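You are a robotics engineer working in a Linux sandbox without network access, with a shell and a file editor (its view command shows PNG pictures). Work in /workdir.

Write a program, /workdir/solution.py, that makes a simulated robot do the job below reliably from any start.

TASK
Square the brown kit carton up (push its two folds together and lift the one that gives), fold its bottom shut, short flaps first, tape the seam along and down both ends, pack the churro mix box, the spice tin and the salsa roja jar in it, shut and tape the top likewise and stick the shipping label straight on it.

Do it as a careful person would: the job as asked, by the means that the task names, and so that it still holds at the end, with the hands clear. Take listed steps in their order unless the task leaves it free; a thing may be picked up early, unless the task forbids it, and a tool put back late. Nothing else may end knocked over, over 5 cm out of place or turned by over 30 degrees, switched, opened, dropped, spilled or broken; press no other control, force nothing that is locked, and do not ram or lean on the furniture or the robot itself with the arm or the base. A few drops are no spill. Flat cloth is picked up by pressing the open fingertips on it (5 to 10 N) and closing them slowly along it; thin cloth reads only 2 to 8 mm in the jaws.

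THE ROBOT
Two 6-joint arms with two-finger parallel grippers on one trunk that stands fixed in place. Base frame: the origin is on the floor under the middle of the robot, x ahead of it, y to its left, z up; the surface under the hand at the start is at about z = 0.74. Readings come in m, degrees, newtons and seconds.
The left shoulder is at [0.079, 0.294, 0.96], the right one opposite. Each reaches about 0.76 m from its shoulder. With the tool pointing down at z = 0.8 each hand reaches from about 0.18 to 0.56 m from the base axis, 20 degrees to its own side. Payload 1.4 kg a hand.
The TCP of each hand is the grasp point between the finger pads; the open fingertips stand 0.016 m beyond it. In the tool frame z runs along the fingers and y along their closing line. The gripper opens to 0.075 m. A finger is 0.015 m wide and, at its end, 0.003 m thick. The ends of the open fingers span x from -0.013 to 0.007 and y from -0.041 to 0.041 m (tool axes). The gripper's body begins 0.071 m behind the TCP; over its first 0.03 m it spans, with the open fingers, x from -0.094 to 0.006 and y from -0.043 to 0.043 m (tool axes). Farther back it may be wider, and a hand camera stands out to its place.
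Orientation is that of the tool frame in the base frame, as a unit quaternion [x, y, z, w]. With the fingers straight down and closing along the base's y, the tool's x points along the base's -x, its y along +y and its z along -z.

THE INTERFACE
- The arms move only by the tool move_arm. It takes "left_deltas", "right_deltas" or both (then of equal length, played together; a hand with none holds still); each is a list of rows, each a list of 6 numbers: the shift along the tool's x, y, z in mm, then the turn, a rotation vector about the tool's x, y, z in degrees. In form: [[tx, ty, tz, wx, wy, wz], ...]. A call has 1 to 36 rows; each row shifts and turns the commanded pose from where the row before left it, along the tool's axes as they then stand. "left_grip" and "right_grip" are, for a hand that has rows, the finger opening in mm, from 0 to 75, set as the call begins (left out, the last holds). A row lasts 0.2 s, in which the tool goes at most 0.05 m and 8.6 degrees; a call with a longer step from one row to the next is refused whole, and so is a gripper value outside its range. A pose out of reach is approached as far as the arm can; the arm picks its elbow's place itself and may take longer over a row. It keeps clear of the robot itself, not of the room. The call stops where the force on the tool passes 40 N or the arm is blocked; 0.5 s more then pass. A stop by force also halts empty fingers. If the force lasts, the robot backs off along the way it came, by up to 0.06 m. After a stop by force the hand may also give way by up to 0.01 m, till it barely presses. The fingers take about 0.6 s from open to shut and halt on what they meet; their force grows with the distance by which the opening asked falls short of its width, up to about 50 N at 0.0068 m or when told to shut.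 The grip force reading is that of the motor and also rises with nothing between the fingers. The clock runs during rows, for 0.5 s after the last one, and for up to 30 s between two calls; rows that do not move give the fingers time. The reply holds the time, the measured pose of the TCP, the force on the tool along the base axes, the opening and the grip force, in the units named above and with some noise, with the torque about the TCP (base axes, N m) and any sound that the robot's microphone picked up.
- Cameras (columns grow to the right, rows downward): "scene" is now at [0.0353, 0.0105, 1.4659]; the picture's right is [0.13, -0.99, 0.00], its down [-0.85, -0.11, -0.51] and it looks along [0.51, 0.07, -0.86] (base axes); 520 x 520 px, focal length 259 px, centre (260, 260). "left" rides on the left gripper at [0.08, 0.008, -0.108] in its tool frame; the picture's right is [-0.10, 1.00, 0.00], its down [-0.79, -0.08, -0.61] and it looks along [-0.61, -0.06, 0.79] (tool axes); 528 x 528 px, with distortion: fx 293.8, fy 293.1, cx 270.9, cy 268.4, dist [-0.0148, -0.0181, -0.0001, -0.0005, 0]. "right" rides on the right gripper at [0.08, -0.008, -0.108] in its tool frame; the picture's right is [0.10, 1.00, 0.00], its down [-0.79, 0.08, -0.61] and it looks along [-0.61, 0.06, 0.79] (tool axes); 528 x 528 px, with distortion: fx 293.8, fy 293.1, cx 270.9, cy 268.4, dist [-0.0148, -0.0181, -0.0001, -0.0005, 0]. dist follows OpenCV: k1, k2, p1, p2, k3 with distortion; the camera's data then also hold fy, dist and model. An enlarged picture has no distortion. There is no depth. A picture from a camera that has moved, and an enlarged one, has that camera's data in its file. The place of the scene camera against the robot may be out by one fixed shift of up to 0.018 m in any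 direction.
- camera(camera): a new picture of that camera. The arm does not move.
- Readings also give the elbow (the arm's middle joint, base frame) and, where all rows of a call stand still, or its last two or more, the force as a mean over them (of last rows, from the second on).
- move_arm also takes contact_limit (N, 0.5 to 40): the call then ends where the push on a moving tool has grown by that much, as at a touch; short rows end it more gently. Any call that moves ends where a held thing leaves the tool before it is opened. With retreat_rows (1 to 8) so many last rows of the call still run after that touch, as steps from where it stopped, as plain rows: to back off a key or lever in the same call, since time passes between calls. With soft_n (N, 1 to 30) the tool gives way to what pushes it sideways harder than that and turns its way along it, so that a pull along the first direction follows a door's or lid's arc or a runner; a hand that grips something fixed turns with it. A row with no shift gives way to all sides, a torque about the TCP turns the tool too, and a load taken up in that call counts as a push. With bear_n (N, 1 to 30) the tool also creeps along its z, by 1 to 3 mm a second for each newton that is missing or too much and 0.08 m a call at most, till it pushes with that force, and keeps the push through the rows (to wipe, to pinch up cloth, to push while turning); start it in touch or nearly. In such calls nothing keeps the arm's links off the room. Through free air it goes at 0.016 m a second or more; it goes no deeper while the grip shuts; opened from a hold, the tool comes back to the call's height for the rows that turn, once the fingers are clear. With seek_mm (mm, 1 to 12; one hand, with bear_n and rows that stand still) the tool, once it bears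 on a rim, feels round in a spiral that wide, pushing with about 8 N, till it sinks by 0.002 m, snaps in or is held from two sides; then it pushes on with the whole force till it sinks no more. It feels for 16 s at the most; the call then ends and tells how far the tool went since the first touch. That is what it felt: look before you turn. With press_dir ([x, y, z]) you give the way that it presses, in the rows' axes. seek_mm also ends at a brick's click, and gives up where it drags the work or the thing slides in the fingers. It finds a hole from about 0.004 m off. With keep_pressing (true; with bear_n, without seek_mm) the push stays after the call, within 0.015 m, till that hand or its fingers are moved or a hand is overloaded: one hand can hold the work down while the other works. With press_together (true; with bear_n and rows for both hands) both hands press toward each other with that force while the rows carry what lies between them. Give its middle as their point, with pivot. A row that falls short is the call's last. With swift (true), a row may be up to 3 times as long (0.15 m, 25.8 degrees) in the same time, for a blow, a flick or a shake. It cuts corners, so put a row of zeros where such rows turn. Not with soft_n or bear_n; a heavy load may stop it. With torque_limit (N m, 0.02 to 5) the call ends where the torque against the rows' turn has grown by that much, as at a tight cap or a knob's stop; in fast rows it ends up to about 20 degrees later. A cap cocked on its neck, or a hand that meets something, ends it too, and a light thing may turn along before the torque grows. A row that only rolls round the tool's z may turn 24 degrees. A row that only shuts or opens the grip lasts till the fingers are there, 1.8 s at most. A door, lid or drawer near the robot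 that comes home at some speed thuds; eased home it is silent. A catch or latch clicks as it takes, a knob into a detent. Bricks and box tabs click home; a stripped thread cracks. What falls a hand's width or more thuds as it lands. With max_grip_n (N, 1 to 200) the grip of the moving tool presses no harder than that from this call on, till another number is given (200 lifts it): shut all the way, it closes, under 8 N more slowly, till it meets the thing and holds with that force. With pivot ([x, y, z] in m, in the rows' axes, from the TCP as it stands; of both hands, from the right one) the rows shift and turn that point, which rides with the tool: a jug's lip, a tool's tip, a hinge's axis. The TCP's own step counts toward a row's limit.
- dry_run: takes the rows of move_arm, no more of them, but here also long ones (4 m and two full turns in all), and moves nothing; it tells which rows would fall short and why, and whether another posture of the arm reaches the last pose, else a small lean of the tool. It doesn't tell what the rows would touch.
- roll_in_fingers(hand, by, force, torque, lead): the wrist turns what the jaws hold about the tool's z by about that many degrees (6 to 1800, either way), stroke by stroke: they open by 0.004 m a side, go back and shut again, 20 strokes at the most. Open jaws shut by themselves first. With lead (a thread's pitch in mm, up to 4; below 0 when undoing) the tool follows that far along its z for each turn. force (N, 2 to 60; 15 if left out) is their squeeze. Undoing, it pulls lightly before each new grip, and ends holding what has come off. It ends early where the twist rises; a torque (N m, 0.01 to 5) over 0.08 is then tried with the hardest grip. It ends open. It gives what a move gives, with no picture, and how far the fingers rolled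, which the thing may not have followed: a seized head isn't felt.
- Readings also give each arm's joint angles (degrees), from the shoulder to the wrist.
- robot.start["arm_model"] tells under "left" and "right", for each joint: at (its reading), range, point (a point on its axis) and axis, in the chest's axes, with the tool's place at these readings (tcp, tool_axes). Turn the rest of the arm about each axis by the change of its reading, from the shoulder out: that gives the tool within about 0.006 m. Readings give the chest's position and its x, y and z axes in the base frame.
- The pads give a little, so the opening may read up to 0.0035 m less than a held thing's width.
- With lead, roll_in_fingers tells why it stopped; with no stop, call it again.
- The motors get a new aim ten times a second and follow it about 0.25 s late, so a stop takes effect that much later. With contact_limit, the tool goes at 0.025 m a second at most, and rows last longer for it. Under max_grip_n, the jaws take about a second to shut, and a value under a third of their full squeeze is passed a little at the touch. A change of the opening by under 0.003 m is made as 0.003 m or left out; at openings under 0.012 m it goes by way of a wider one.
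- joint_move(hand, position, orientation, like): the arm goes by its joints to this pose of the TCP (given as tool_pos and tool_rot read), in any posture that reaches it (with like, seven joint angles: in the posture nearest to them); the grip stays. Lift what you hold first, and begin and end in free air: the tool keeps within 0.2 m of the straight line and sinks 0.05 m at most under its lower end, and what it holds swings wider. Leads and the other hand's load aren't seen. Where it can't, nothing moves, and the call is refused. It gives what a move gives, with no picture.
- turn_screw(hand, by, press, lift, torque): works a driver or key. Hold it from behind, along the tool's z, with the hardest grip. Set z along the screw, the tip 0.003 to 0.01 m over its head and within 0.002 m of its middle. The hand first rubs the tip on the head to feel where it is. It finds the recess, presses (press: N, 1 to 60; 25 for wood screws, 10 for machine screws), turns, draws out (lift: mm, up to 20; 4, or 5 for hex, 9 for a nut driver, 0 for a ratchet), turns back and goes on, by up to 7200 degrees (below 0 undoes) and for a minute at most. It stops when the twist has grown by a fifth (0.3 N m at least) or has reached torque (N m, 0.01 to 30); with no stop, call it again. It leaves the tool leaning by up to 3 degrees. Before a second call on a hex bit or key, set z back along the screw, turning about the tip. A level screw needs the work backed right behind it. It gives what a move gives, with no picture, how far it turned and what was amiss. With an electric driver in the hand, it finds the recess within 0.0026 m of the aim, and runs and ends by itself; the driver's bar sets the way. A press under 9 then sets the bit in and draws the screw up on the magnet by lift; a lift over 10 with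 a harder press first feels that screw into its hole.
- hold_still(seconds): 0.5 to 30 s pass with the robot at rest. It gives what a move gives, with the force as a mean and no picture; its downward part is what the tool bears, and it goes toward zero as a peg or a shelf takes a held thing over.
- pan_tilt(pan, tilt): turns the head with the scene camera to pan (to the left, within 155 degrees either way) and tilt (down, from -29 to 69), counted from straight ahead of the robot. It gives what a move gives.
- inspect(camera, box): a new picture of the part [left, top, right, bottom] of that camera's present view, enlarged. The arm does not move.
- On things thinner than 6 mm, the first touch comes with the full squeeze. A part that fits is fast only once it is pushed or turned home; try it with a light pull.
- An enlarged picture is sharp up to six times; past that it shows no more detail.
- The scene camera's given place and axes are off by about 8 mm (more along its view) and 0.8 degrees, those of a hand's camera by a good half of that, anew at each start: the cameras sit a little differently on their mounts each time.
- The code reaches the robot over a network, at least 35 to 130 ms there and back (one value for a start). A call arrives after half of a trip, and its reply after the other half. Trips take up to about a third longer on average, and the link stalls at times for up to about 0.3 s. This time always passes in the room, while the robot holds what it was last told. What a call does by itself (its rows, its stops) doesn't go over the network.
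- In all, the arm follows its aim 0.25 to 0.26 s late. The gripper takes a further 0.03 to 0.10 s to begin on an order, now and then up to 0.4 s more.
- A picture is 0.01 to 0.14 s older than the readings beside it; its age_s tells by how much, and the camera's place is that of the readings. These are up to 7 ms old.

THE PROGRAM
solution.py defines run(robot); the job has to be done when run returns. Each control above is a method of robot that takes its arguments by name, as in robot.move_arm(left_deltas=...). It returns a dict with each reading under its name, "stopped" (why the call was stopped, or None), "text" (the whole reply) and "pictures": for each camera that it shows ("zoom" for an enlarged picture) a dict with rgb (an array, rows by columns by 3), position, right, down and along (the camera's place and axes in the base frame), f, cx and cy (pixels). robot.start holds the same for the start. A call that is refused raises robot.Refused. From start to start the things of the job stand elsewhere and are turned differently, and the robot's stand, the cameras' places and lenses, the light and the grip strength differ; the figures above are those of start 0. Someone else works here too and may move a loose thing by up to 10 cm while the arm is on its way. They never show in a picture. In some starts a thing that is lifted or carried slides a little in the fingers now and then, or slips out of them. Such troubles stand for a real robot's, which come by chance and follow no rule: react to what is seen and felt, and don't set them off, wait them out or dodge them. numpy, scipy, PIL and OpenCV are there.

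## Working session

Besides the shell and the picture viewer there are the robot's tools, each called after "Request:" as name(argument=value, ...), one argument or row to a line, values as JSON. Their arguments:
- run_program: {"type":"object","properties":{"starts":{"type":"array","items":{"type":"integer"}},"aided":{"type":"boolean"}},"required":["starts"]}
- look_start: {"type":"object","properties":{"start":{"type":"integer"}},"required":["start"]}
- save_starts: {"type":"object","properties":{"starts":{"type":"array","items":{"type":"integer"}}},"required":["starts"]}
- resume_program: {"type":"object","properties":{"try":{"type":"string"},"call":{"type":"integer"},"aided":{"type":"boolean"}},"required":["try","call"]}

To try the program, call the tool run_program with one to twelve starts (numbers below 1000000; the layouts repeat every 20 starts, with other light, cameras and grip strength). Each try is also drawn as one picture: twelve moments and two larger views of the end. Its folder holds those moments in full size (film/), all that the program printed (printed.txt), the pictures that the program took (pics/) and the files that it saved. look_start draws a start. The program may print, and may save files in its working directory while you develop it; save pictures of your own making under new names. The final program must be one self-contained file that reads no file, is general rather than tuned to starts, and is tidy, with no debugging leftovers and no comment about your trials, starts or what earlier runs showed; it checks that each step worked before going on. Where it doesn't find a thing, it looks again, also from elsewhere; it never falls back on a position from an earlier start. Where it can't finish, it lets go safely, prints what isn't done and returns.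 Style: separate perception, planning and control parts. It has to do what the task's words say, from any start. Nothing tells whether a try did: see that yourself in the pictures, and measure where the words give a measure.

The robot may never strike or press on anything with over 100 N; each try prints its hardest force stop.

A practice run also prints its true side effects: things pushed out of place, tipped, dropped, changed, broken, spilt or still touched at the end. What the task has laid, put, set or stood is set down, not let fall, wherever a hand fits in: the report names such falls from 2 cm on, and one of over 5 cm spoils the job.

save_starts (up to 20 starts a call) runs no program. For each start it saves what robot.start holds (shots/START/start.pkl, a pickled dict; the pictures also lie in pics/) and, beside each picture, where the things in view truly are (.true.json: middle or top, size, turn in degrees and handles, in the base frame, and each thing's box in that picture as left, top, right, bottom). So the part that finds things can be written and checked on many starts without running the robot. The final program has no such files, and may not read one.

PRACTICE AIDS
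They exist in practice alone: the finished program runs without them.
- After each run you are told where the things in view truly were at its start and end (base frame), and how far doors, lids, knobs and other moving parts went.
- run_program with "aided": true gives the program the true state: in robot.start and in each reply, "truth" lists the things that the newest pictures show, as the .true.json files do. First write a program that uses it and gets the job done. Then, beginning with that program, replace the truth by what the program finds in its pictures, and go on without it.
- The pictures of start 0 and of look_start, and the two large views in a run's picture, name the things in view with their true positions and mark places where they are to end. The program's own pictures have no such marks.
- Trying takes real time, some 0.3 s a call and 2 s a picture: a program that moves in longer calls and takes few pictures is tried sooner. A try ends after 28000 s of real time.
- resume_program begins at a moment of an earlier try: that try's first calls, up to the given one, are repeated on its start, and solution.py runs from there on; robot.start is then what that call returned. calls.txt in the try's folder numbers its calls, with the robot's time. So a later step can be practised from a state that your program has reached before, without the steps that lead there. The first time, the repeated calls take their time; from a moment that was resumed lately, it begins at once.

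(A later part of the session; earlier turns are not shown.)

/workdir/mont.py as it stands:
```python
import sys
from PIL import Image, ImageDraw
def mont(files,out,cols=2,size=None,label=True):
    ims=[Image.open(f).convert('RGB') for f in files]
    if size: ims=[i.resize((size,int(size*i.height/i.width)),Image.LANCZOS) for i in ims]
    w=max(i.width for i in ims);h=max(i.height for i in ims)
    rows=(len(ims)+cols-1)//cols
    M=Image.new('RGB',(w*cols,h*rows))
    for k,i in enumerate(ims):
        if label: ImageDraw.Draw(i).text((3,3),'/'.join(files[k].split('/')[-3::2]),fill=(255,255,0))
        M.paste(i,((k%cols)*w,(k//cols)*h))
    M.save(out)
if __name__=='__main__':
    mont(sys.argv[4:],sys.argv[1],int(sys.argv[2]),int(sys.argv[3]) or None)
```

Request:
run_program(
  starts=[80,81,82,83,84,85,86,87,88,89,90,91],
  aided=false,
)

```text
start 80: the simulator could not run this start; take another

start 81: the simulator could not run this start; take another

start 82: the program ran to its end; ended at 1069 s after 607 calls; force stops 0; side effects: none; picture: runs/072_start82/film.png
truly, at the start (base frame, m): brown kit carton middle [0.5, -0.18, 0.742], turned -90.0 degrees; churro mix box middle [0.492, 0.045, 0.759], turned -94.0 degrees; brown kit carton inside top [0.455, -0.18, 0.818], turned -90.0 degrees; spice tin middle [0.384, 0.017, 0.756], turned -20.0 degrees; salsa roja jar middle [0.474, 0.177, 0.76], turned 121.0 degrees; shipping label middle [0.615, 0.075, 0.815], turned -90.0 degrees; brown kit carton left bottom flap middle [0.415, -0.145, 0.748], turned to 0.0 degrees (shut 90.0, open 0.0); brown kit carton front bottom flap middle [0.411, -0.18, 0.742], turned to 0.0 degrees (shut 90.0, open 0.0); brown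 kit carton left wall middle [0.5, -0.145, 0.748], turned to 2.0 degrees (shut 90.0, open 0.0); brown kit carton back bottom flap middle [0.411, -0.33, 0.751], turned to 0.0 degrees (shut 90.0, open 0.0); brown kit carton back wall middle [0.5, -0.33, 0.751], turned to 178.0 degrees (shut 90.0, open 0.0); brown kit carton left top flap middle [0.585, -0.145, 0.748], turned to 0.0 degrees (shut 90.0, open 0.0); brown kit carton front top flap middle [0.589, -0.18, 0.742], turned to 0.0 degrees (shut 90.0, open 0.0); brown kit carton back top flap middle [0.589, -0.33, 0.751], turned to 0.0 degrees (shut 90.0, open 0.0); label feeder middle [0.641, 0.075, 0.777], turned -90.0 degrees
truly, at the end (base frame, m): brown kit carton middle [0.517, -0.132, 0.792], turned -89.0 degrees; shipping label middle [0.407, -0.136, 0.845], turned -178.0 degrees; folded teal t-shirt middle [0.526, 0.638, 0.791], turned -90.0 degrees; folded teal t-shirt middle [0.528, 0.645, 0.771], turned -89.0 degrees; folded teal t-shirt middle [0.516, 0.639, 0.75], turned -91.0 degrees; red tape gun middle [0.519, -0.592, 0.769], turned 10.0 degrees; brown kit carton right wall middle [0.443, -0.249, 0.792], turned to 87.4 degrees (shut 90.0, open 0.0); brown kit carton right top flap middle [0.441, -0.211, 0.839], turned to 90.0 degrees (shut 90.0, open 0.0)
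truly, parts that move: brown kit carton left bottom flap turns from 90 (shut) to 0 (open) degrees: 0 at the start, -0.2 to 152.4 on the way, 89.7 at the end; brown kit carton front bottom flap turns from 90 (shut) to 0 (open) degrees: 0 at the start, -1.5 to 90.4 on the way, 90 at the end; brown kit carton left wall turns from 90 (shut) to 0 (open) degrees: 2 at the start, 2 to 135 on the way, 87.4 at the end; brown kit carton back bottom flap turns from 90 (shut) to 0 (open) degrees: 0 at the start, -9.8 to 90.5 on the way, 90 at the end; brown kit carton back wall turns from 90 (shut) to 0 (open) degrees: 178 at the start, 45 to 178 on the way, 92.6 at the end; brown kit carton left top flap turns from 90 (shut) to 0 (open) degrees: 0 at the start, -0.4 to 155.2 on the way, 93.4 at the end; brown kit carton front top flap turns from 90 (shut) to 0 (open) degrees: 0 at the start, -10.6 to 90.4 on the way, 90.3 at the end; brown kit carton back top flap turns from 90 (shut) to 0 (open) degrees: 0 at the start, -2.5 to 90.4 on the way, 90.3 at the end
At 295 s, shutting and taping its bottom: the fingers have slipped off a long flap. Trying again.
At 725 s, shutting and taping its top: the fingers have slipped off a long flap. Trying again.
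At 809 s, shutting and taping its top: a long flap does not give under the left hand, at about 66 degrees. Trying again.

start 83: the program ran to its end; ended at 1108 s after 639 calls; force stops 0; side effects: none; picture: runs/072_start83/film.png
truly, at the start (base frame, m): brown kit carton middle [0.384, -0.143, 0.742], turned -61.0 degrees; churro mix box middle [0.39, 0.071, 0.759], turned -128.0 degrees; brown kit carton inside top [0.345, -0.165, 0.818], turned -61.0 degrees; spice tin middle [0.27, 0.038, 0.756], turned 11.0 degrees; salsa roja jar middle [0.428, 0.231, 0.76], turned -170.0 degrees; shipping label middle [0.536, 0.081, 0.815], turned -70.0 degrees; brown kit carton front bottom flap middle [0.307, -0.186, 0.742], turned to 0.0 degrees (shut 90.0, open 0.0); brown kit carton left bottom flap middle [0.293, -0.153, 0.748], turned to 0.0 degrees (shut 90.0, open 0.0); brown kit carton left wall middle [0.367, -0.112, 0.748], turned to 2.0 degrees (shut 90.0, open 0.0); brown kit carton back bottom flap middle [0.379, -0.317, 0.751], turned to 0.0 degrees (shut 90.0, open 0.0); brown kit carton back wall middle [0.457, -0.274, 0.751], turned to 178.0 degrees (shut 90.0, open 0.0); brown kit carton left top flap middle [0.442, -0.071, 0.748], turned to 0.0 degrees (shut 90.0, open 0.0); brown kit carton front top flap middle [0.462, -0.1, 0.742], turned to 0.0 degrees (shut 90.0, open 0.0); label feeder middle [0.56, 0.09, 0.777], turned -70.0 degrees; brown kit carton back top flap middle [0.535, -0.231, 0.751], turned to 0.0 degrees (shut 90.0, open 0.0)
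truly, at the end (base frame, m): brown kit carton middle [0.529, -0.163, 0.792], turned -74.0 degrees; shipping label middle [0.416, -0.2, 0.845], turned -163.0 degrees; folded teal t-shirt middle [0.426, 0.638, 0.791], turned -90.0 degrees; folded teal t-shirt middle [0.428, 0.645, 0.771], turned -89.0 degrees; folded teal t-shirt middle [0.416, 0.639, 0.75], turned -91.0 degrees; red tape gun middle [0.478, -0.607, 0.769], turned -14.0 degrees; brown kit carton right top flap middle [0.475, -0.259, 0.839], turned to 90.0 degrees (shut 90.0, open 0.0); brown kit carton back top flap middle [0.42, -0.202, 0.843], turned to 90.3 degrees (shut 90.0, open 0.0); brown kit carton right wall middle [0.487, -0.295, 0.792], turned to 87.4 degrees (shut 90.0, open 0.0); brown kit carton back wall middle [0.383, -0.212, 0.792], turned to 92.6 degrees (shut 90.0, open 0.0)
truly, parts that move: brown kit carton front bottom flap turns from 90 (shut) to 0 (open) degrees: 0 at the start, -0.6 to 90.4 on the way, 90 at the end; brown kit carton left bottom flap turns from 90 (shut) to 0 (open) degrees: 0 at the start, -0.8 to 155.1 on the way, 89.7 at the end; brown kit carton left wall turns from 90 (shut) to 0 (open) degrees: 2 at the start, 2 to 135 on the way, 87.4 at the end; brown kit carton back bottom flap turns from 90 (shut) to 0 (open) degrees: 0 at the start, -10.8 to 90.4 on the way, 90 at the end; brown kit carton back wall turns from 90 (shut) to 0 (open) degrees: 178 at the start, 45 to 178 on the way, 92.6 at the end; brown kit carton left top flap turns from 90 (shut) to 0 (open) degrees: 0 at the start, -0.1 to 146.3 on the way, 90 at the end; brown kit carton front top flap turns from 90 (shut) to 0 (open) degrees: 0 at the start, -12 to 90.3 on the way, 90.2 at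 the end; brown kit carton back top flap turns from 90 (shut) to 0 (open) degrees: 0 at the start, -1.1 to 90.3 on the way, 90.3 at the end
At 719 s, shutting and taping its top: the left hand does not arrive. Trying again.
At 801 s, shutting and taping its top: stopped in row 6 (right hand): the held thing left the tool; the commanded pose is now the measured one. Trying again.

start 84: the program ran to its end; ended at 897 s after 495 calls; force stops 0; side effects: none; picture: runs/072_start84/film.png
truly, at the start (base frame, m): brown kit carton middle [0.335, -0.075, 0.742], turned -74.0 degrees; churro mix box middle [0.459, 0.3, 0.759], turned 69.0 degrees; brown kit carton inside top [0.292, -0.087, 0.818], turned -74.0 degrees; spice tin middle [0.391, 0.173, 0.756], turned -23.0 degrees; salsa roja jar middle [0.324, 0.335, 0.76], turned -56.0 degrees; shipping label middle [0.581, 0.188, 0.815], turned -97.0 degrees; brown kit carton left bottom flap middle [0.244, -0.064, 0.748], turned to 0.0 degrees (shut 90.0, open 0.0); brown kit carton left wall middle [0.325, -0.041, 0.748], turned to 2.0 degrees (shut 90.0, open 0.0); brown kit carton front bottom flap middle [0.249, -0.099, 0.742], turned to 0.0 degrees (shut 90.0, open 0.0); brown kit carton left top flap middle [0.407, -0.018, 0.748], turned to 0.0 degrees (shut 90.0, open 0.0); brown kit carton front top flap middle [0.42, -0.051, 0.742], turned to 0.0 degrees (shut 90.0, open 0.0); brown kit carton back bottom flap middle [0.29, -0.244, 0.751], turned to 0.0 degrees (shut 90.0, open 0.0); brown kit carton back wall middle [0.376, -0.219, 0.751], turned to 178.0 degrees (shut 90.0, open 0.0); brown kit carton back top flap middle [0.461, -0.195, 0.751], turned to 0.0 degrees (shut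 90.0, open 0.0); label feeder middle [0.607, 0.185, 0.777], turned -97.0 degrees
truly, at the end (base frame, m): brown kit carton middle [0.522, -0.144, 0.792], turned -88.0 degrees; shipping label middle [0.417, -0.14, 0.845], turned -178.0 degrees; red tape gun middle [0.447, -0.473, 0.769], turned 25.0 degrees; folded teal t-shirt middle [0.426, 0.788, 0.791], turned -90.0 degrees; folded teal t-shirt middle [0.428, 0.795, 0.771], turned -89.0 degrees; folded teal t-shirt middle [0.416, 0.789, 0.75], turned -91.0 degrees; brown kit carton right wall middle [0.45, -0.258, 0.792], turned to 90.3 degrees (shut 90.0, open 0.0); brown kit carton right top flap middle [0.449, -0.22, 0.839], turned to 90.0 degrees (shut 90.0, open 0.0)
truly, parts that move: brown kit carton left bottom flap turns from 90 (shut) to 0 (open) degrees: 0 at the start, -0.3 to 152.7 on the way, 89.7 at the end; brown kit carton left wall turns from 90 (shut) to 0 (open) degrees: 2 at the start, 2 to 135 on the way, 90.3 at the end; brown kit carton front bottom flap turns from 90 (shut) to 0 (open) degrees: 0 at the start, -0.6 to 90.4 on the way, 90 at the end; brown kit carton left top flap turns from 90 (shut) to 0 (open) degrees: 0 at the start, -1.5 to 134.4 on the way, 90 at the end; brown kit carton front top flap turns from 90 (shut) to 0 (open) degrees: 0 at the start, -10.8 to 90.3 on the way, 90.3 at the end; brown kit carton back bottom flap turns from 90 (shut) to 0 (open) degrees: 0 at the start, -10 to 90.4 on the way, 90 at the end; brown kit carton back wall turns from 90 (shut) to 0 (open) degrees: 178 at the start, 45 to 178 on the way, 89.7 at the end; brown kit carton back top flap turns from 90 (shut) to 0 (open) degrees: 0 at the start, -0.7 to 90.3 on the way, 90.3 at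 the end

start 85: the program ran to its end; ended at 1184 s after 650 calls; force stops 0; side effects: none; picture: runs/072_start85/film.png
truly, at the start (base frame, m): brown kit carton middle [0.519, -0.215, 0.742], turned -65.0 degrees; churro mix box middle [0.548, 0.012, 0.759], turned -87.0 degrees; brown kit carton inside top [0.479, -0.234, 0.818], turned -65.0 degrees; spice tin middle [0.464, 0.018, 0.756], turned 96.0 degrees; salsa roja jar middle [0.495, 0.112, 0.76], turned -11.0 degrees; shipping label middle [0.707, 0.005, 0.815], turned -63.0 degrees; brown kit carton left bottom flap middle [0.427, -0.22, 0.748], turned to 0.0 degrees (shut 90.0, open 0.0); brown kit carton front bottom flap middle [0.439, -0.253, 0.742], turned to 0.0 degrees (shut 90.0, open 0.0); brown kit carton left wall middle [0.504, -0.184, 0.748], turned to 2.0 degrees (shut 90.0, open 0.0); brown kit carton back bottom flap middle [0.503, -0.389, 0.751], turned to 0.0 degrees (shut 90.0, open 0.0); brown kit carton left top flap middle [0.581, -0.147, 0.748], turned to 0.0 degrees (shut 90.0, open 0.0); brown kit carton back wall middle [0.583, -0.351, 0.751], turned to 178.0 degrees (shut 90.0, open 0.0); folded teal t-shirt middle [0.576, 0.588, 0.791], turned -90.0 degrees; brown kit carton front top flap middle [0.599, -0.177, 0.742], turned to 0.0 degrees (shut 90.0, open 0.0); folded teal t-shirt middle [0.578, 0.595, 0.771], turned -89.0 degrees; folded teal t-shirt middle [0.566, 0.589, 0.75], turned -91.0 degrees
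truly, at the end (base frame, m): brown kit carton middle [0.516, -0.208, 0.792], turned -67.0 degrees; shipping label middle [0.412, -0.249, 0.845], turned -156.0 degrees; brown kit carton back top flap middle [0.412, -0.259, 0.843], turned to 90.3 degrees (shut 90.0, open 0.0); brown kit carton back wall middle [0.377, -0.274, 0.792], turned to 92.3 degrees (shut 90.0, open 0.0); brown kit carton right top flap middle [0.474, -0.309, 0.839], turned to 90.0 degrees (shut 90.0, open 0.0); brown kit carton right wall middle [0.491, -0.344, 0.792], turned to 87.7 degrees (shut 90.0, open 0.0); folded teal t-shirt middle [0.576, 0.588, 0.791], turned -90.0 degrees; brown kit carton back bottom flap middle [0.412, -0.259, 0.742], turned to 90.0 degrees (shut 90.0, open 0.0); folded teal t-shirt middle [0.578, 0.595, 0.771], turned -89.0 degrees; brown kit carton front top flap middle [0.481, -0.223, 0.843], turned to 90.2 degrees (shut 90.0, open 0.0)
truly, parts that move: brown kit carton left bottom flap turns from 90 (shut) to 0 (open) degrees: 0 at the start, -0.6 to 144.3 on the way, 89.7 at the end; brown kit carton front bottom flap turns from 90 (shut) to 0 (open) degrees: 0 at the start, -1.3 to 90.3 on the way, 90 at the end; brown kit carton left wall turns from 90 (shut) to 0 (open) degrees: 2 at the start, 2 to 135 on the way, 87.7 at the end; brown kit carton back bottom flap turns from 90 (shut) to 0 (open) degrees: 0 at the start, -10.3 to 90.3 on the way, 90 at the end; brown kit carton left top flap turns from 90 (shut) to 0 (open) degrees: 0 at the start, -1.1 to 144.7 on the way, 90 at the end; brown kit carton back wall turns from 90 (shut) to 0 (open) degrees: 178 at the start, 45 to 178 on the way, 92.3 at the end; brown kit carton front top flap turns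 from 90 (shut) to 0 (open) degrees: 0 at the start, -10.1 to 90.3 on the way, 90.2 at the end; brown kit carton back top flap turns from 90 (shut) to 0 (open) degrees: 0 at the start, -4.7 to 90.3 on the way, 90.3 at the end
At 82 s, finding the things: the tape gun is not to be seen. Trying again.

start 86: the program ran to its end; ended at 1153 s after 611 calls; force stops 0; side effects: none; picture: runs/072_start86/film.png
truly, at the start (base frame, m): churro mix box middle [0.557, 0.034, 0.759], turned -47.0 degrees; brown kit carton inside top [0.461, -0.16, 0.818], turned -98.0 degrees; spice tin middle [0.438, 0.047, 0.756], turned -130.0 degrees; salsa roja jar middle [0.491, 0.171, 0.76], turned 171.0 degrees; shipping label middle [0.682, 0.081, 0.815], turned -95.0 degrees; brown kit carton left bottom flap middle [0.426, -0.12, 0.748], turned to 0.0 degrees (shut 90.0, open 0.0); brown kit carton front bottom flap middle [0.417, -0.154, 0.742], turned to 0.0 degrees (shut 90.0, open 0.0); brown kit carton back bottom flap middle [0.395, -0.302, 0.751], turned to 0.0 degrees (shut 90.0, open 0.0); brown kit carton left wall middle [0.51, -0.132, 0.748], turned to 2.0 degrees (shut 90.0, open 0.0); brown kit carton back wall middle [0.483, -0.315, 0.751], turned to 178.0 degrees (shut 90.0, open 0.0); brown kit carton left top flap middle [0.594, -0.145, 0.748], turned to 0.0 degrees (shut 90.0, open 0.0); brown kit carton front top flap middle [0.593, -0.18, 0.742], turned to 0.0 degrees (shut 90.0, open 0.0); brown kit carton back top flap middle [0.57, -0.328, 0.751], turned to 0.0 degrees (shut 90.0, open 0.0); label feeder middle [0.708, 0.079, 0.777], turned -95.0 degrees
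truly, at the end (base frame, m): brown kit carton middle [0.543, -0.143, 0.792], turned -86.0 degrees; shipping label middle [0.434, -0.147, 0.845], turned -176.0 degrees; brown kit carton right top flap middle [0.47, -0.224, 0.839], turned to 90.0 degrees (shut 90.0, open 0.0); brown kit carton right wall middle [0.473, -0.262, 0.792], turned to 87.9 degrees (shut 90.0, open 0.0); folded teal t-shirt middle [0.576, 0.638, 0.791], turned -90.0 degrees
truly, parts that move: brown kit carton left bottom flap turns from 90 (shut) to 0 (open) degrees: 0 at the start, -0.8 to 144.5 on the way, 89.7 at the end; brown kit carton front bottom flap turns from 90 (shut) to 0 (open) degrees: 0 at the start, -1.9 to 90.3 on the way, 90 at the end; brown kit carton back bottom flap turns from 90 (shut) to 0 (open) degrees: 0 at the start, -9.6 to 90.4 on the way, 90 at the end; brown kit carton left wall turns from 90 (shut) to 0 (open) degrees: 2 at the start, 2 to 135 on the way, 87.9 at the end; brown kit carton back wall turns from 90 (shut) to 0 (open) degrees: 178 at the start, 45 to 178 on the way, 92.1 at the end; brown kit carton left top flap turns from 90 (shut) to 0 (open) degrees: 0 at the start, -1.5 to 144.3 on the way, 90 at the end; brown kit carton front top flap turns from 90 (shut) to 0 (open) degrees: 0 at the start, -8.1 to 90.4 on the way, 90.2 at the end; brown kit carton back top flap turns from 90 (shut) to 0 (open) degrees: 0 at the start, -0.8 to 90.3 on the way, 90.3 at the end
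At 349 s, shutting and taping its bottom: the fingers have slipped off a long flap. Trying again.
At 876 s, shutting and taping its top: a long flap does not give under the left hand, at about 66 degrees. Trying again.

start 87: the program ran to its end; ended at 930 s after 482 calls; force stops 0; side effects: none; picture: runs/072_start87/film.png
truly, at the start (base frame, m): brown kit carton middle [0.433, -0.083, 0.742], turned -72.0 degrees; churro mix box middle [0.374, 0.121, 0.759], turned -42.0 degrees; brown kit carton inside top [0.391, -0.097, 0.818], turned -72.0 degrees; spice tin middle [0.496, 0.271, 0.756], turned 59.0 degrees; salsa roja jar middle [0.507, 0.117, 0.76], turned -73.0 degrees; shipping label middle [0.626, 0.145, 0.815], turned -116.0 degrees; brown kit carton left bottom flap middle [0.342, -0.076, 0.748], turned to 0.0 degrees (shut 90.0, open 0.0); brown kit carton front bottom flap middle [0.349, -0.111, 0.742], turned to 0.0 degrees (shut 90.0, open 0.0); brown kit carton left wall middle [0.423, -0.05, 0.748], turned to 2.0 degrees (shut 90.0, open 0.0); brown kit carton back bottom flap middle [0.395, -0.253, 0.751], turned to 0.0 degrees (shut 90.0, open 0.0); brown kit carton back wall middle [0.48, -0.226, 0.751], turned to 178.0 degrees (shut 90.0, open 0.0); folded teal t-shirt middle [0.476, 0.738, 0.791], turned -90.0 degrees; brown kit carton left top flap middle [0.503, -0.024, 0.748], turned to 0.0 degrees (shut 90.0, open 0.0); brown kit carton front top flap middle [0.518, -0.056, 0.742], turned to 0.0 degrees (shut 90.0, open 0.0); folded teal t-shirt middle [0.478, 0.745, 0.771], turned -89.0 degrees; folded teal t-shirt middle [0.466, 0.739, 0.75], turned -91.0 degrees
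truly, at the end (base frame, m): brown kit carton middle [0.524, -0.134, 0.792], turned -88.0 degrees; shipping label middle [0.411, -0.14, 0.845], turned -178.0 degrees; red tape gun middle [0.486, -0.448, 0.769], turned 20.0 degrees; brown kit carton right wall middle [0.451, -0.251, 0.792], turned to 87.9 degrees (shut 90.0, open 0.0); brown kit carton right top flap middle [0.449, -0.213, 0.839], turned to 90.0 degrees (shut 90.0, open 0.0)
truly, parts that move: brown kit carton left bottom flap turns from 90 (shut) to 0 (open) degrees: 0 at the start, -0.9 to 152.6 on the way, 89.7 at the end; brown kit carton front bottom flap turns from 90 (shut) to 0 (open) degrees: 0 at the start, -1.1 to 90.4 on the way, 90 at the end; brown kit carton left wall turns from 90 (shut) to 0 (open) degrees: 2 at the start, 2 to 135 on the way, 87.9 at the end; brown kit carton back bottom flap turns from 90 (shut) to 0 (open) degrees: 0 at the start, -10.7 to 90.4 on the way, 90 at the end; brown kit carton back wall turns from 90 (shut) to 0 (open) degrees: 178 at the start, 45 to 178 on the way, 92.1 at the end; brown kit carton left top flap turns from 90 (shut) to 0 (open) degrees: 0 at the start, -0.1 to 153.2 on the way, 92.3 at the end; brown kit carton front top flap turns from 90 (shut) to 0 (open) degrees: 0 at the start, -11.3 to 90.4 on the way, 90.3 at the end; brown kit carton back top flap turns from 90 (shut) to 0 (open) degrees: 0 at the start, -1.3 to 90.4 on the way, 90.3 at the end

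start 88: the simulator could not run this start; take another

start 89: the program ran to its end; ended at 904 s after 478 calls; force stops 0; side effects: none; picture: runs/072_start89/film.png
truly, at the start (base frame, m): churro mix box middle [0.515, 0.013, 0.759], turned 36.0 degrees; brown kit carton inside top [0.456, -0.219, 0.818], turned -73.0 degrees; spice tin middle [0.394, 0.043, 0.756], turned 78.0 degrees; salsa roja jar middle [0.426, 0.236, 0.76], turned 0.0 degrees; shipping label middle [0.627, 0.05, 0.815], turned -93.0 degrees; brown kit carton left bottom flap middle [0.407, -0.197, 0.748], turned to 0.0 degrees (shut 90.0, open 0.0); brown kit carton front bottom flap middle [0.414, -0.232, 0.742], turned to 0.0 degrees (shut 90.0, open 0.0); folded teal t-shirt middle [0.476, 0.638, 0.791], turned -90.0 degrees; brown kit carton left wall middle [0.488, -0.172, 0.748], turned to 2.0 degrees (shut 90.0, open 0.0); folded teal t-shirt middle [0.478, 0.645, 0.771], turned -89.0 degrees; folded teal t-shirt middle [0.466, 0.639, 0.75], turned -91.0 degrees; brown kit carton back bottom flap middle [0.457, -0.375, 0.751], turned to 0.0 degrees (shut 90.0, open 0.0); brown kit carton left top flap middle [0.57, -0.148, 0.748], turned to 0.0 degrees (shut 90.0, open 0.0); brown kit carton back wall middle [0.542, -0.349, 0.751], turned to 178.0 degrees (shut 90.0, open 0.0); brown kit carton front top flap middle [0.584, -0.18, 0.742], turned to 0.0 degrees (shut 90.0, open 0.0); brown kit carton back top flap middle [0.627, -0.324, 0.751], turned to 0.0 degrees (shut 90.0, open 0.0)
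truly, at the end (base frame, m): brown kit carton middle [0.531, -0.132, 0.792], turned -88.0 degrees; shipping label middle [0.414, -0.14, 0.845], turned 179.0 degrees; folded teal t-shirt middle [0.476, 0.638, 0.791], turned -90.0 degrees; folded teal t-shirt middle [0.478, 0.645, 0.771], turned -89.0 degrees; red tape gun middle [0.469, -0.638, 0.769], turned 22.0 degrees; folded teal t-shirt middle [0.466, 0.639, 0.75], turned -91.0 degrees; brown kit carton right top flap middle [0.456, -0.213, 0.839], turned to 89.9 degrees (shut 90.0, open 0.0)
truly, parts that move: brown kit carton left bottom flap turns from 90 (shut) to 0 (open) degrees: 0 at the start, -1 to 159.5 on the way, 89.7 at the end; brown kit carton front bottom flap turns from 90 (shut) to 0 (open) degrees: 0 at the start, -0.9 to 90.5 on the way, 90 at the end; brown kit carton left wall turns from 90 (shut) to 0 (open) degrees: 2 at the start, 2 to 135 on the way, 87.5 at the end; brown kit carton back bottom flap turns from 90 (shut) to 0 (open) degrees: 0 at the start, -10.7 to 90.4 on the way, 90 at the end; brown kit carton left top flap turns from 90 (shut) to 0 (open) degrees: 0 at the start, -0.6 to 155.1 on the way, 93.6 at the end; brown kit carton back wall turns from 90 (shut) to 0 (open) degrees: 178 at the start, 45 to 178 on the way, 92.5 at the end; brown kit carton front top flap turns from 90 (shut) to 0 (open) degrees: 0 at the start, -8.1 to 90.4 on the way, 90.1 at the end; brown kit carton back top flap turns from 90 (shut) to 0 (open) degrees: 0 at the start, -4.3 to 90.3 on the way, 90.3 at the end

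start 90: the program ran to its end; ended at 1000 s after 555 calls; force stops 0; side effects: none; picture: runs/072_start90/film.png
truly, at the start (base frame, m): brown kit carton middle [0.32, -0.099, 0.742], turned -77.0 degrees; churro mix box middle [0.384, 0.129, 0.759], turned -108.0 degrees; brown kit carton inside top [0.277, -0.109, 0.818], turned -77.0 degrees; spice tin middle [0.29, 0.168, 0.756], turned 98.0 degrees; salsa roja jar middle [0.291, 0.302, 0.76], turned -4.0 degrees; shipping label middle [0.503, 0.183, 0.815], turned -124.0 degrees; brown kit carton left wall middle [0.312, -0.065, 0.748], turned to 2.0 degrees (shut 90.0, open 0.0); brown kit carton left bottom flap middle [0.229, -0.084, 0.748], turned to 0.0 degrees (shut 90.0, open 0.0); brown kit carton left top flap middle [0.395, -0.046, 0.748], turned to 0.0 degrees (shut 90.0, open 0.0); brown kit carton front bottom flap middle [0.234, -0.12, 0.742], turned to 0.0 degrees (shut 90.0, open 0.0); brown kit carton front top flap middle [0.407, -0.079, 0.742], turned to 0.0 degrees (shut 90.0, open 0.0); brown kit carton back wall middle [0.354, -0.245, 0.751], turned to 178.0 degrees (shut 90.0, open 0.0); brown kit carton back bottom flap middle [0.268, -0.265, 0.751], turned to 0.0 degrees (shut 90.0, open 0.0); brown kit carton back top flap middle [0.441, -0.225, 0.751], turned to 0.0 degrees (shut 90.0, open 0.0); label feeder middle [0.524, 0.169, 0.777], turned -124.0 degrees; red tape gun middle [0.453, -0.477, 0.769], turned -13.0 degrees
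truly, at the end (base frame, m): brown kit carton middle [0.533, -0.13, 0.792], turned -87.0 degrees; shipping label middle [0.42, -0.138, 0.845], turned -176.0 degrees; red tape gun middle [0.461, -0.48, 0.769], turned -12.0 degrees; folded teal t-shirt middle [0.426, 0.738, 0.791], turned -90.0 degrees; folded teal t-shirt middle [0.428, 0.745, 0.771], turned -89.0 degrees; folded teal t-shirt middle [0.416, 0.739, 0.75], turned -91.0 degrees; brown kit carton right top flap middle [0.459, -0.212, 0.839], turned to 90.0 degrees (shut 90.0, open 0.0); brown kit carton right wall middle [0.463, -0.25, 0.792], turned to 87.6 degrees (shut 90.0, open 0.0)
truly, parts that move: brown kit carton left wall turns from 90 (shut) to 0 (open) degrees: 2 at the start, 2 to 135 on the way, 87.6 at the end; brown kit carton left bottom flap turns from 90 (shut) to 0 (open) degrees: 0 at the start, -0.6 to 148 on the way, 89.7 at the end; brown kit carton left top flap turns from 90 (shut) to 0 (open) degrees: 0 at the start, 0 to 154.7 on the way, 93.2 at the end; brown kit carton front bottom flap turns from 90 (shut) to 0 (open) degrees: 0 at the start, -1.4 to 90.4 on the way, 90 at the end; brown kit carton front top flap turns from 90 (shut) to 0 (open) degrees: 0 at the start, -10.2 to 90.4 on the way, 90.2 at the end; brown kit carton back wall turns from 90 (shut) to 0 (open) degrees: 178 at the start, 45 to 178 on the way, 92.4 at the end; brown kit carton back bottom flap turns from 90 (shut) to 0 (open) degrees: 0 at the start, -11.4 to 90.5 on the way, 90 at the end; brown kit carton back top flap turns from 90 (shut) to 0 (open) degrees: 0 at the start, -1.5 to 90.4 on the way, 90.3 at the end

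start 91: the program ran to its end; ended at 1411 s after 841 calls; force stops 0; side effects: none; picture: runs/072_start91/film.png
truly, at the start (base frame, m): brown kit carton middle [0.517, -0.198, 0.742], turned -106.0 degrees; churro mix box middle [0.493, 0.223, 0.759], turned -29.0 degrees; brown kit carton inside top [0.474, -0.186, 0.818], turned -106.0 degrees; spice tin middle [0.515, 0.047, 0.756], turned -58.0 degrees; salsa roja jar middle [0.389, -0.048, 0.76], turned -86.0 degrees; shipping label middle [0.648, 0.03, 0.815], turned -74.0 degrees; brown kit carton front bottom flap middle [0.432, -0.174, 0.742], turned to 0.0 degrees (shut 90.0, open 0.0); brown kit carton back bottom flap middle [0.391, -0.318, 0.751], turned to 0.0 degrees (shut 90.0, open 0.0); brown kit carton left bottom flap middle [0.445, -0.141, 0.748], turned to 0.0 degrees (shut 90.0, open 0.0); brown kit carton back wall middle [0.477, -0.342, 0.751], turned to 178.0 degrees (shut 90.0, open 0.0); brown kit carton left wall middle [0.527, -0.164, 0.748], turned to 2.0 degrees (shut 90.0, open 0.0); brown kit carton front top flap middle [0.603, -0.221, 0.742], turned to 0.0 degrees (shut 90.0, open 0.0); brown kit carton left top flap middle [0.608, -0.186, 0.748], turned to 0.0 degrees (shut 90.0, open 0.0); brown kit carton back top flap middle [0.563, -0.366, 0.751], turned to 0.0 degrees (shut 90.0, open 0.0); folded teal t-shirt middle [0.526, 0.588, 0.791], turned -90.0 degrees; folded teal t-shirt middle [0.528, 0.595, 0.771], turned -89.0 degrees
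truly, at the end (base frame, m): brown kit carton middle [0.48, -0.161, 0.792], turned -75.0 degrees; shipping label middle [0.363, -0.19, 0.845], turned -165.0 degrees; brown kit carton right top flap middle [0.425, -0.254, 0.839], turned to 89.9 degrees (shut 90.0, open 0.0); brown kit carton right wall middle [0.436, -0.291, 0.792], turned to 87.9 degrees (shut 90.0, open 0.0); brown kit carton back top flap middle [0.37, -0.195, 0.843], turned to 90.2 degrees (shut 90.0, open 0.0); folded teal t-shirt middle [0.526, 0.588, 0.791], turned -90.0 degrees; brown kit carton back wall middle [0.333, -0.205, 0.792], turned to 92.1 degrees (shut 90.0, open 0.0); folded teal t-shirt middle [0.528, 0.595, 0.771], turned -89.0 degrees; folded teal t-shirt middle [0.516, 0.589, 0.75], turned -91.0 degrees; red tape gun middle [0.556, -0.579, 0.769], turned 4.0 degrees; brown kit carton front top flap middle [0.443, -0.17, 0.843], turned to 90.2 degrees (shut 90.0, open 0.0)
truly, parts that move: brown kit carton front bottom flap turns from 90 (shut) to 0 (open) degrees: 0 at the start, -2.3 to 90.3 on the way, 90 at the end; brown kit carton back bottom flap turns from 90 (shut) to 0 (open) degrees: 0 at the start, -10.4 to 90.3 on the way, 90 at the end; brown kit carton left bottom flap turns from 90 (shut) to 0 (open) degrees: 0 at the start, -1.8 to 149.5 on the way, 89.7 at the end; brown kit carton back wall turns from 90 (shut) to 0 (open) degrees: 178 at the start, 45 to 178 on the way, 92.1 at the end; brown kit carton left wall turns from 90 (shut) to 0 (open) degrees: 2 at the start, 2 to 135 on the way, 87.9 at the end; brown kit carton front top flap turns from 90 (shut) to 0 (open) degrees: 0 at the start, -5.4 to 90.3 on the way, 90.2 at the end; brown kit carton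 left top flap turns from 90 (shut) to 0 (open) degrees: 0 at the start, -0.4 to 144.2 on the way, 89.9 at the end; brown kit carton back top flap turns from 90 (shut) to 0 (open) degrees: 0 at the start, -2.4 to 90.3 on the way, 90.2 at the end
At 929 s, shutting and taping its top: the fingers have slipped off a long flap. Trying again.
At 1132 s, shutting and taping its top: stopped in row 1 (left hand): the arm was blocked (hand on something outside); the commanded pose is now the measured one. Trying again.
At 1158 s, shutting and taping its top: stopped in row 36 (right hand): the arm was blocked; the commanded pose is now the measured one. Trying again.
```

```bash
cd /workdir; ls runs | tail -13; cmp solution.py lib/core.py && echo same; cat /tmp/mont.py; ls runs/072_start82 runs/072_start82/film; ls runs/072_start82/pics | wc -l; df -h /workdir | tail -1; for s in 82 83 84 85 86 87 89 90 91; do stat -c '%y %n' runs/072_start$s/film.png; done
```

```text
071_start79
072_start80
072_start81
072_start82
072_start83
072_start84
072_start85
072_start86
072_start87
072_start88
072_start89
072_start90
072_start91
same
import sys,cv2,numpy as np,glob
d=sys.argv[1];names=sys.argv[2:];S=330 if len(names)>6 else 430
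ims=[]
for n in names:
    p=(glob.glob(f'/workdir/runs/{d}/pics/{n}*.png')+glob.glob(f'/workdir/runs/{d}/film/{n}*.png')+glob.glob(f'/workdir/runs/{d}/{n}*.png'))[0]
    im=cv2.imread(p);k=S/max(im.shape[:2]);im=cv2.resize(im,None,fx=k,fy=k,interpolation=cv2.INTER_AREA);o=np.zeros((S,S,3),np.uint8);o[:im.shape[0],:im.shape[1]]=im[:S,:S]
    cv2.putText(o,p.split('/')[-1][:-4],(4,16),0,.55,(0,255,255),2);ims.append(o)
c=4 if len(names)>6 else 3;ims+=[0*ims[0]]*(-len(ims)%c)
cv2.imwrite('/workdir/m.png',np.vstack([np.hstack(ims[k:k+c]) for k in range(0,len(ims),c)]))
runs/072_start82:
calls.txt
film
film.png
pics
printed.txt
solution.py

runs/072_start82/film:
00_0s.png
01_36s.png
02_76s.png
03_120s.png
04_172s.png
05_246s.png
06_378s.png
07_522s.png
08_684s.png
09_800s.png
10_934s.png
11_1069s.png
208
/dev/vda        252G   17G   66G  20% /
1970-01-01 00:00:00.000000000 +0000 runs/072_start82/film.png
1970-01-01 00:00:00.000000000 +0000 runs/072_start83/film.png
1970-01-01 00:00:00.000000000 +0000 runs/072_start84/film.png
1970-01-01 00:00:00.000000000 +0000 runs/072_start85/film.png
1970-01-01 00:00:00.000000000 +0000 runs/072_start86/film.png
1970-01-01 00:00:00.000000000 +0000 runs/072_start87/film.png
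1970-01-01 00:00:00.000000000 +0000 runs/072_start89/film.png
1970-01-01 00:00:00.000000000 +0000 runs/072_start90/film.png
1970-01-01 00:00:00.000000000 +0000 runs/072_start91/film.png
```

Request:
run_program(
  starts=[92],
  aided=false,
)

```text
start 92: the program ran to its end; ended at 953 s after 588 calls; force stops 0; side effects: none; picture: runs/073_start92/film.png
truly, at the start (base frame, m): brown kit carton middle [0.539, -0.244, 0.742], turned -101.0 degrees; churro mix box middle [0.434, 0.19, 0.759], turned 75.0 degrees; brown kit carton inside top [0.495, -0.236, 0.818], turned -101.0 degrees; spice tin middle [0.4, 0.024, 0.756], turned -73.0 degrees; salsa roja jar middle [0.496, -0.046, 0.76], turned 109.0 degrees; shipping label middle [0.557, 0.145, 0.815], turned -63.0 degrees; brown kit carton front bottom flap middle [0.452, -0.227, 0.742], turned to 0.0 degrees (shut 90.0, open 0.0); brown kit carton left bottom flap middle [0.462, -0.194, 0.748], turned to 0.0 degrees (shut 90.0, open 0.0); brown kit carton back bottom flap middle [0.423, -0.375, 0.751], turned to 0.0 degrees (shut 90.0, open 0.0); folded teal t-shirt middle [0.476, 0.638, 0.791], turned -90.0 degrees; folded teal t-shirt middle [0.478, 0.645, 0.771], turned -89.0 degrees; folded teal t-shirt middle [0.466, 0.639, 0.75], turned -91.0 degrees; brown kit carton left wall middle [0.546, -0.21, 0.748], turned to 2.0 degrees (shut 90.0, open 0.0); brown kit carton back wall middle [0.51, -0.392, 0.751], turned to 178.0 degrees (shut 90.0, open 0.0); brown kit carton left top flap middle [0.629, -0.226, 0.748], turned to 0.0 degrees (shut 90.0, open 0.0); brown kit carton front top flap middle [0.626, -0.261, 0.742], turned to 0.0 degrees (shut 90.0, open 0.0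)
truly, at the end (base frame, m): brown kit carton middle [0.531, -0.185, 0.792], turned -88.0 degrees; shipping label middle [0.427, -0.179, 0.845], turned -176.0 degrees; folded teal t-shirt middle [0.476, 0.638, 0.791], turned -90.0 degrees; folded teal t-shirt middle [0.478, 0.645, 0.771], turned -89.0 degrees; folded teal t-shirt middle [0.466, 0.639, 0.75], turned -91.0 degrees; brown kit carton right top flap middle [0.457, -0.261, 0.839], turned to 89.9 degrees (shut 90.0, open 0.0); brown kit carton right wall middle [0.458, -0.299, 0.792], turned to 90.5 degrees (shut 90.0, open 0.0); brown kit carton back top flap middle [0.416, -0.188, 0.843], turned to 90.2 degrees (shut 90.0, open 0.0); brown kit carton back wall middle [0.378, -0.189, 0.792], turned to 89.5 degrees (shut 90.0, open 0.0)
truly, parts that move: brown kit carton front bottom flap turns from 90 (shut) to 0 (open) degrees: 0 at the start, -2 to 90.4 on the way, 90 at the end; brown kit carton left bottom flap turns from 90 (shut) to 0 (open) degrees: 0 at the start, -0.6 to 148 on the way, 89.7 at the end; brown kit carton back bottom flap turns from 90 (shut) to 0 (open) degrees: 0 at the start, -10.8 to 90.6 on the way, 90 at the end; brown kit carton left wall turns from 90 (shut) to 0 (open) degrees: 2 at the start, 2 to 135 on the way, 90.5 at the end; brown kit carton back wall turns from 90 (shut) to 0 (open) degrees: 178 at the start, 45 to 178 on the way, 89.5 at the end; brown kit carton left top flap turns from 90 (shut) to 0 (open) degrees: 0 at the start, -0.4 to 134.2 on the way, 89.9 at the end; brown kit carton front top flap turns from 90 (shut) to 0 (open) degrees: 0 at the start, -10.8 to 90.3 on the way, 90.1 at the end; brown kit carton back top flap turns from 90 (shut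) to 0 (open) degrees: 0 at the start, -1.9 to 90.3 on the way, 90.2 at the end
At 97 s, squaring the carton: stopped in row 4 (right hand): the held thing left the tool; the commanded pose is now the measured one. Trying again.
At 118 s, squaring the carton: stopped in row 1 (right hand): the held thing left the tool; the commanded pose is now the measured one. Trying again.
At 311 s, shutting and taping its bottom: the fingers have slipped off a long flap. Trying again.
```

```bash
cd /workdir; python - <<'E'
import cv2,numpy as np,glob
runs=[d for d in sorted(glob.glob('runs/07[23]_start*')) if glob.glob(d+'/film/11_*')]
def tile(im,t,w,h):
    im=cv2.resize(im,(w,h),interpolation=cv2.INTER_AREA);cv2.putText(im,t,(4,16),0,.55,(0,255,255),2);return im
def grid(ims,c):
    ims=ims+[0*ims[0]]*(-len(ims)%c);return np.vstack([np.hstack(ims[k:k+c]) for k in range(0,len(ims),c)])
f=cv2.imread(runs[0]+'/film.png');print(f.shape,cv2.imread(glob.glob(runs[0]+'/film/11_*')[0]).shape)
ends=[];mid=[]
for d in runs:
    n=d.split('start')[1]
    pics=sorted(glob.glob(d+'/pics/*.png'))
    sc=[p for p in pics if 'scene' in p or 'zoom' in p]
    print(n,len(pics),[p.split('/')[-1] for p in sc[-4:]])
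    ends.append(tile(cv2.imread(glob.glob(d+'/film/11_*')[0]),n,480,360))
    for k in ('06','07','08','09'):
        p=glob.glob(d+f'/film/{k}_*')[0];mid.append(tile(cv2.imread(p),n+' '+p.split('_')[-1][:-4],250,190))
cv2.imwrite('m_end.png',grid(ends,4));cv2.imwrite('m_mid.png',grid(mid,8))
E
```

```text
(1000, 1280, 3) (400, 640, 3)
82 104 ['623_zoom.png', '624_zoom.png', '645_zoom.png', '646_zoom.png']
83 122 ['674_zoom.png', '680_zoom.png', '681_zoom.png', '683_zoom.png']
84 94 ['508_zoom.png', '509_zoom.png', '530_zoom.png', '531_zoom.png']
85 144 ['663_zoom.png', '686_zoom.png', '687_zoom.png', '688_zoom.png']
86 117 ['624_zoom.png', '625_zoom.png', '645_zoom.png', '646_zoom.png']
87 95 ['493_zoom.png', '494_zoom.png', '513_zoom.png', '514_zoom.png']
89 91 ['505_zoom.png', '506_zoom.png', '526_zoom.png', '527_zoom.png']
90 99 ['565_zoom.png', '566_zoom.png', '585_zoom.png', '586_zoom.png']
91 120 ['857_zoom.png', '858_zoom.png', '875_zoom.png', '876_zoom.png']
92 120 ['597_zoom.png', '598_zoom.png', '619_zoom.png', '620_zoom.png']
```

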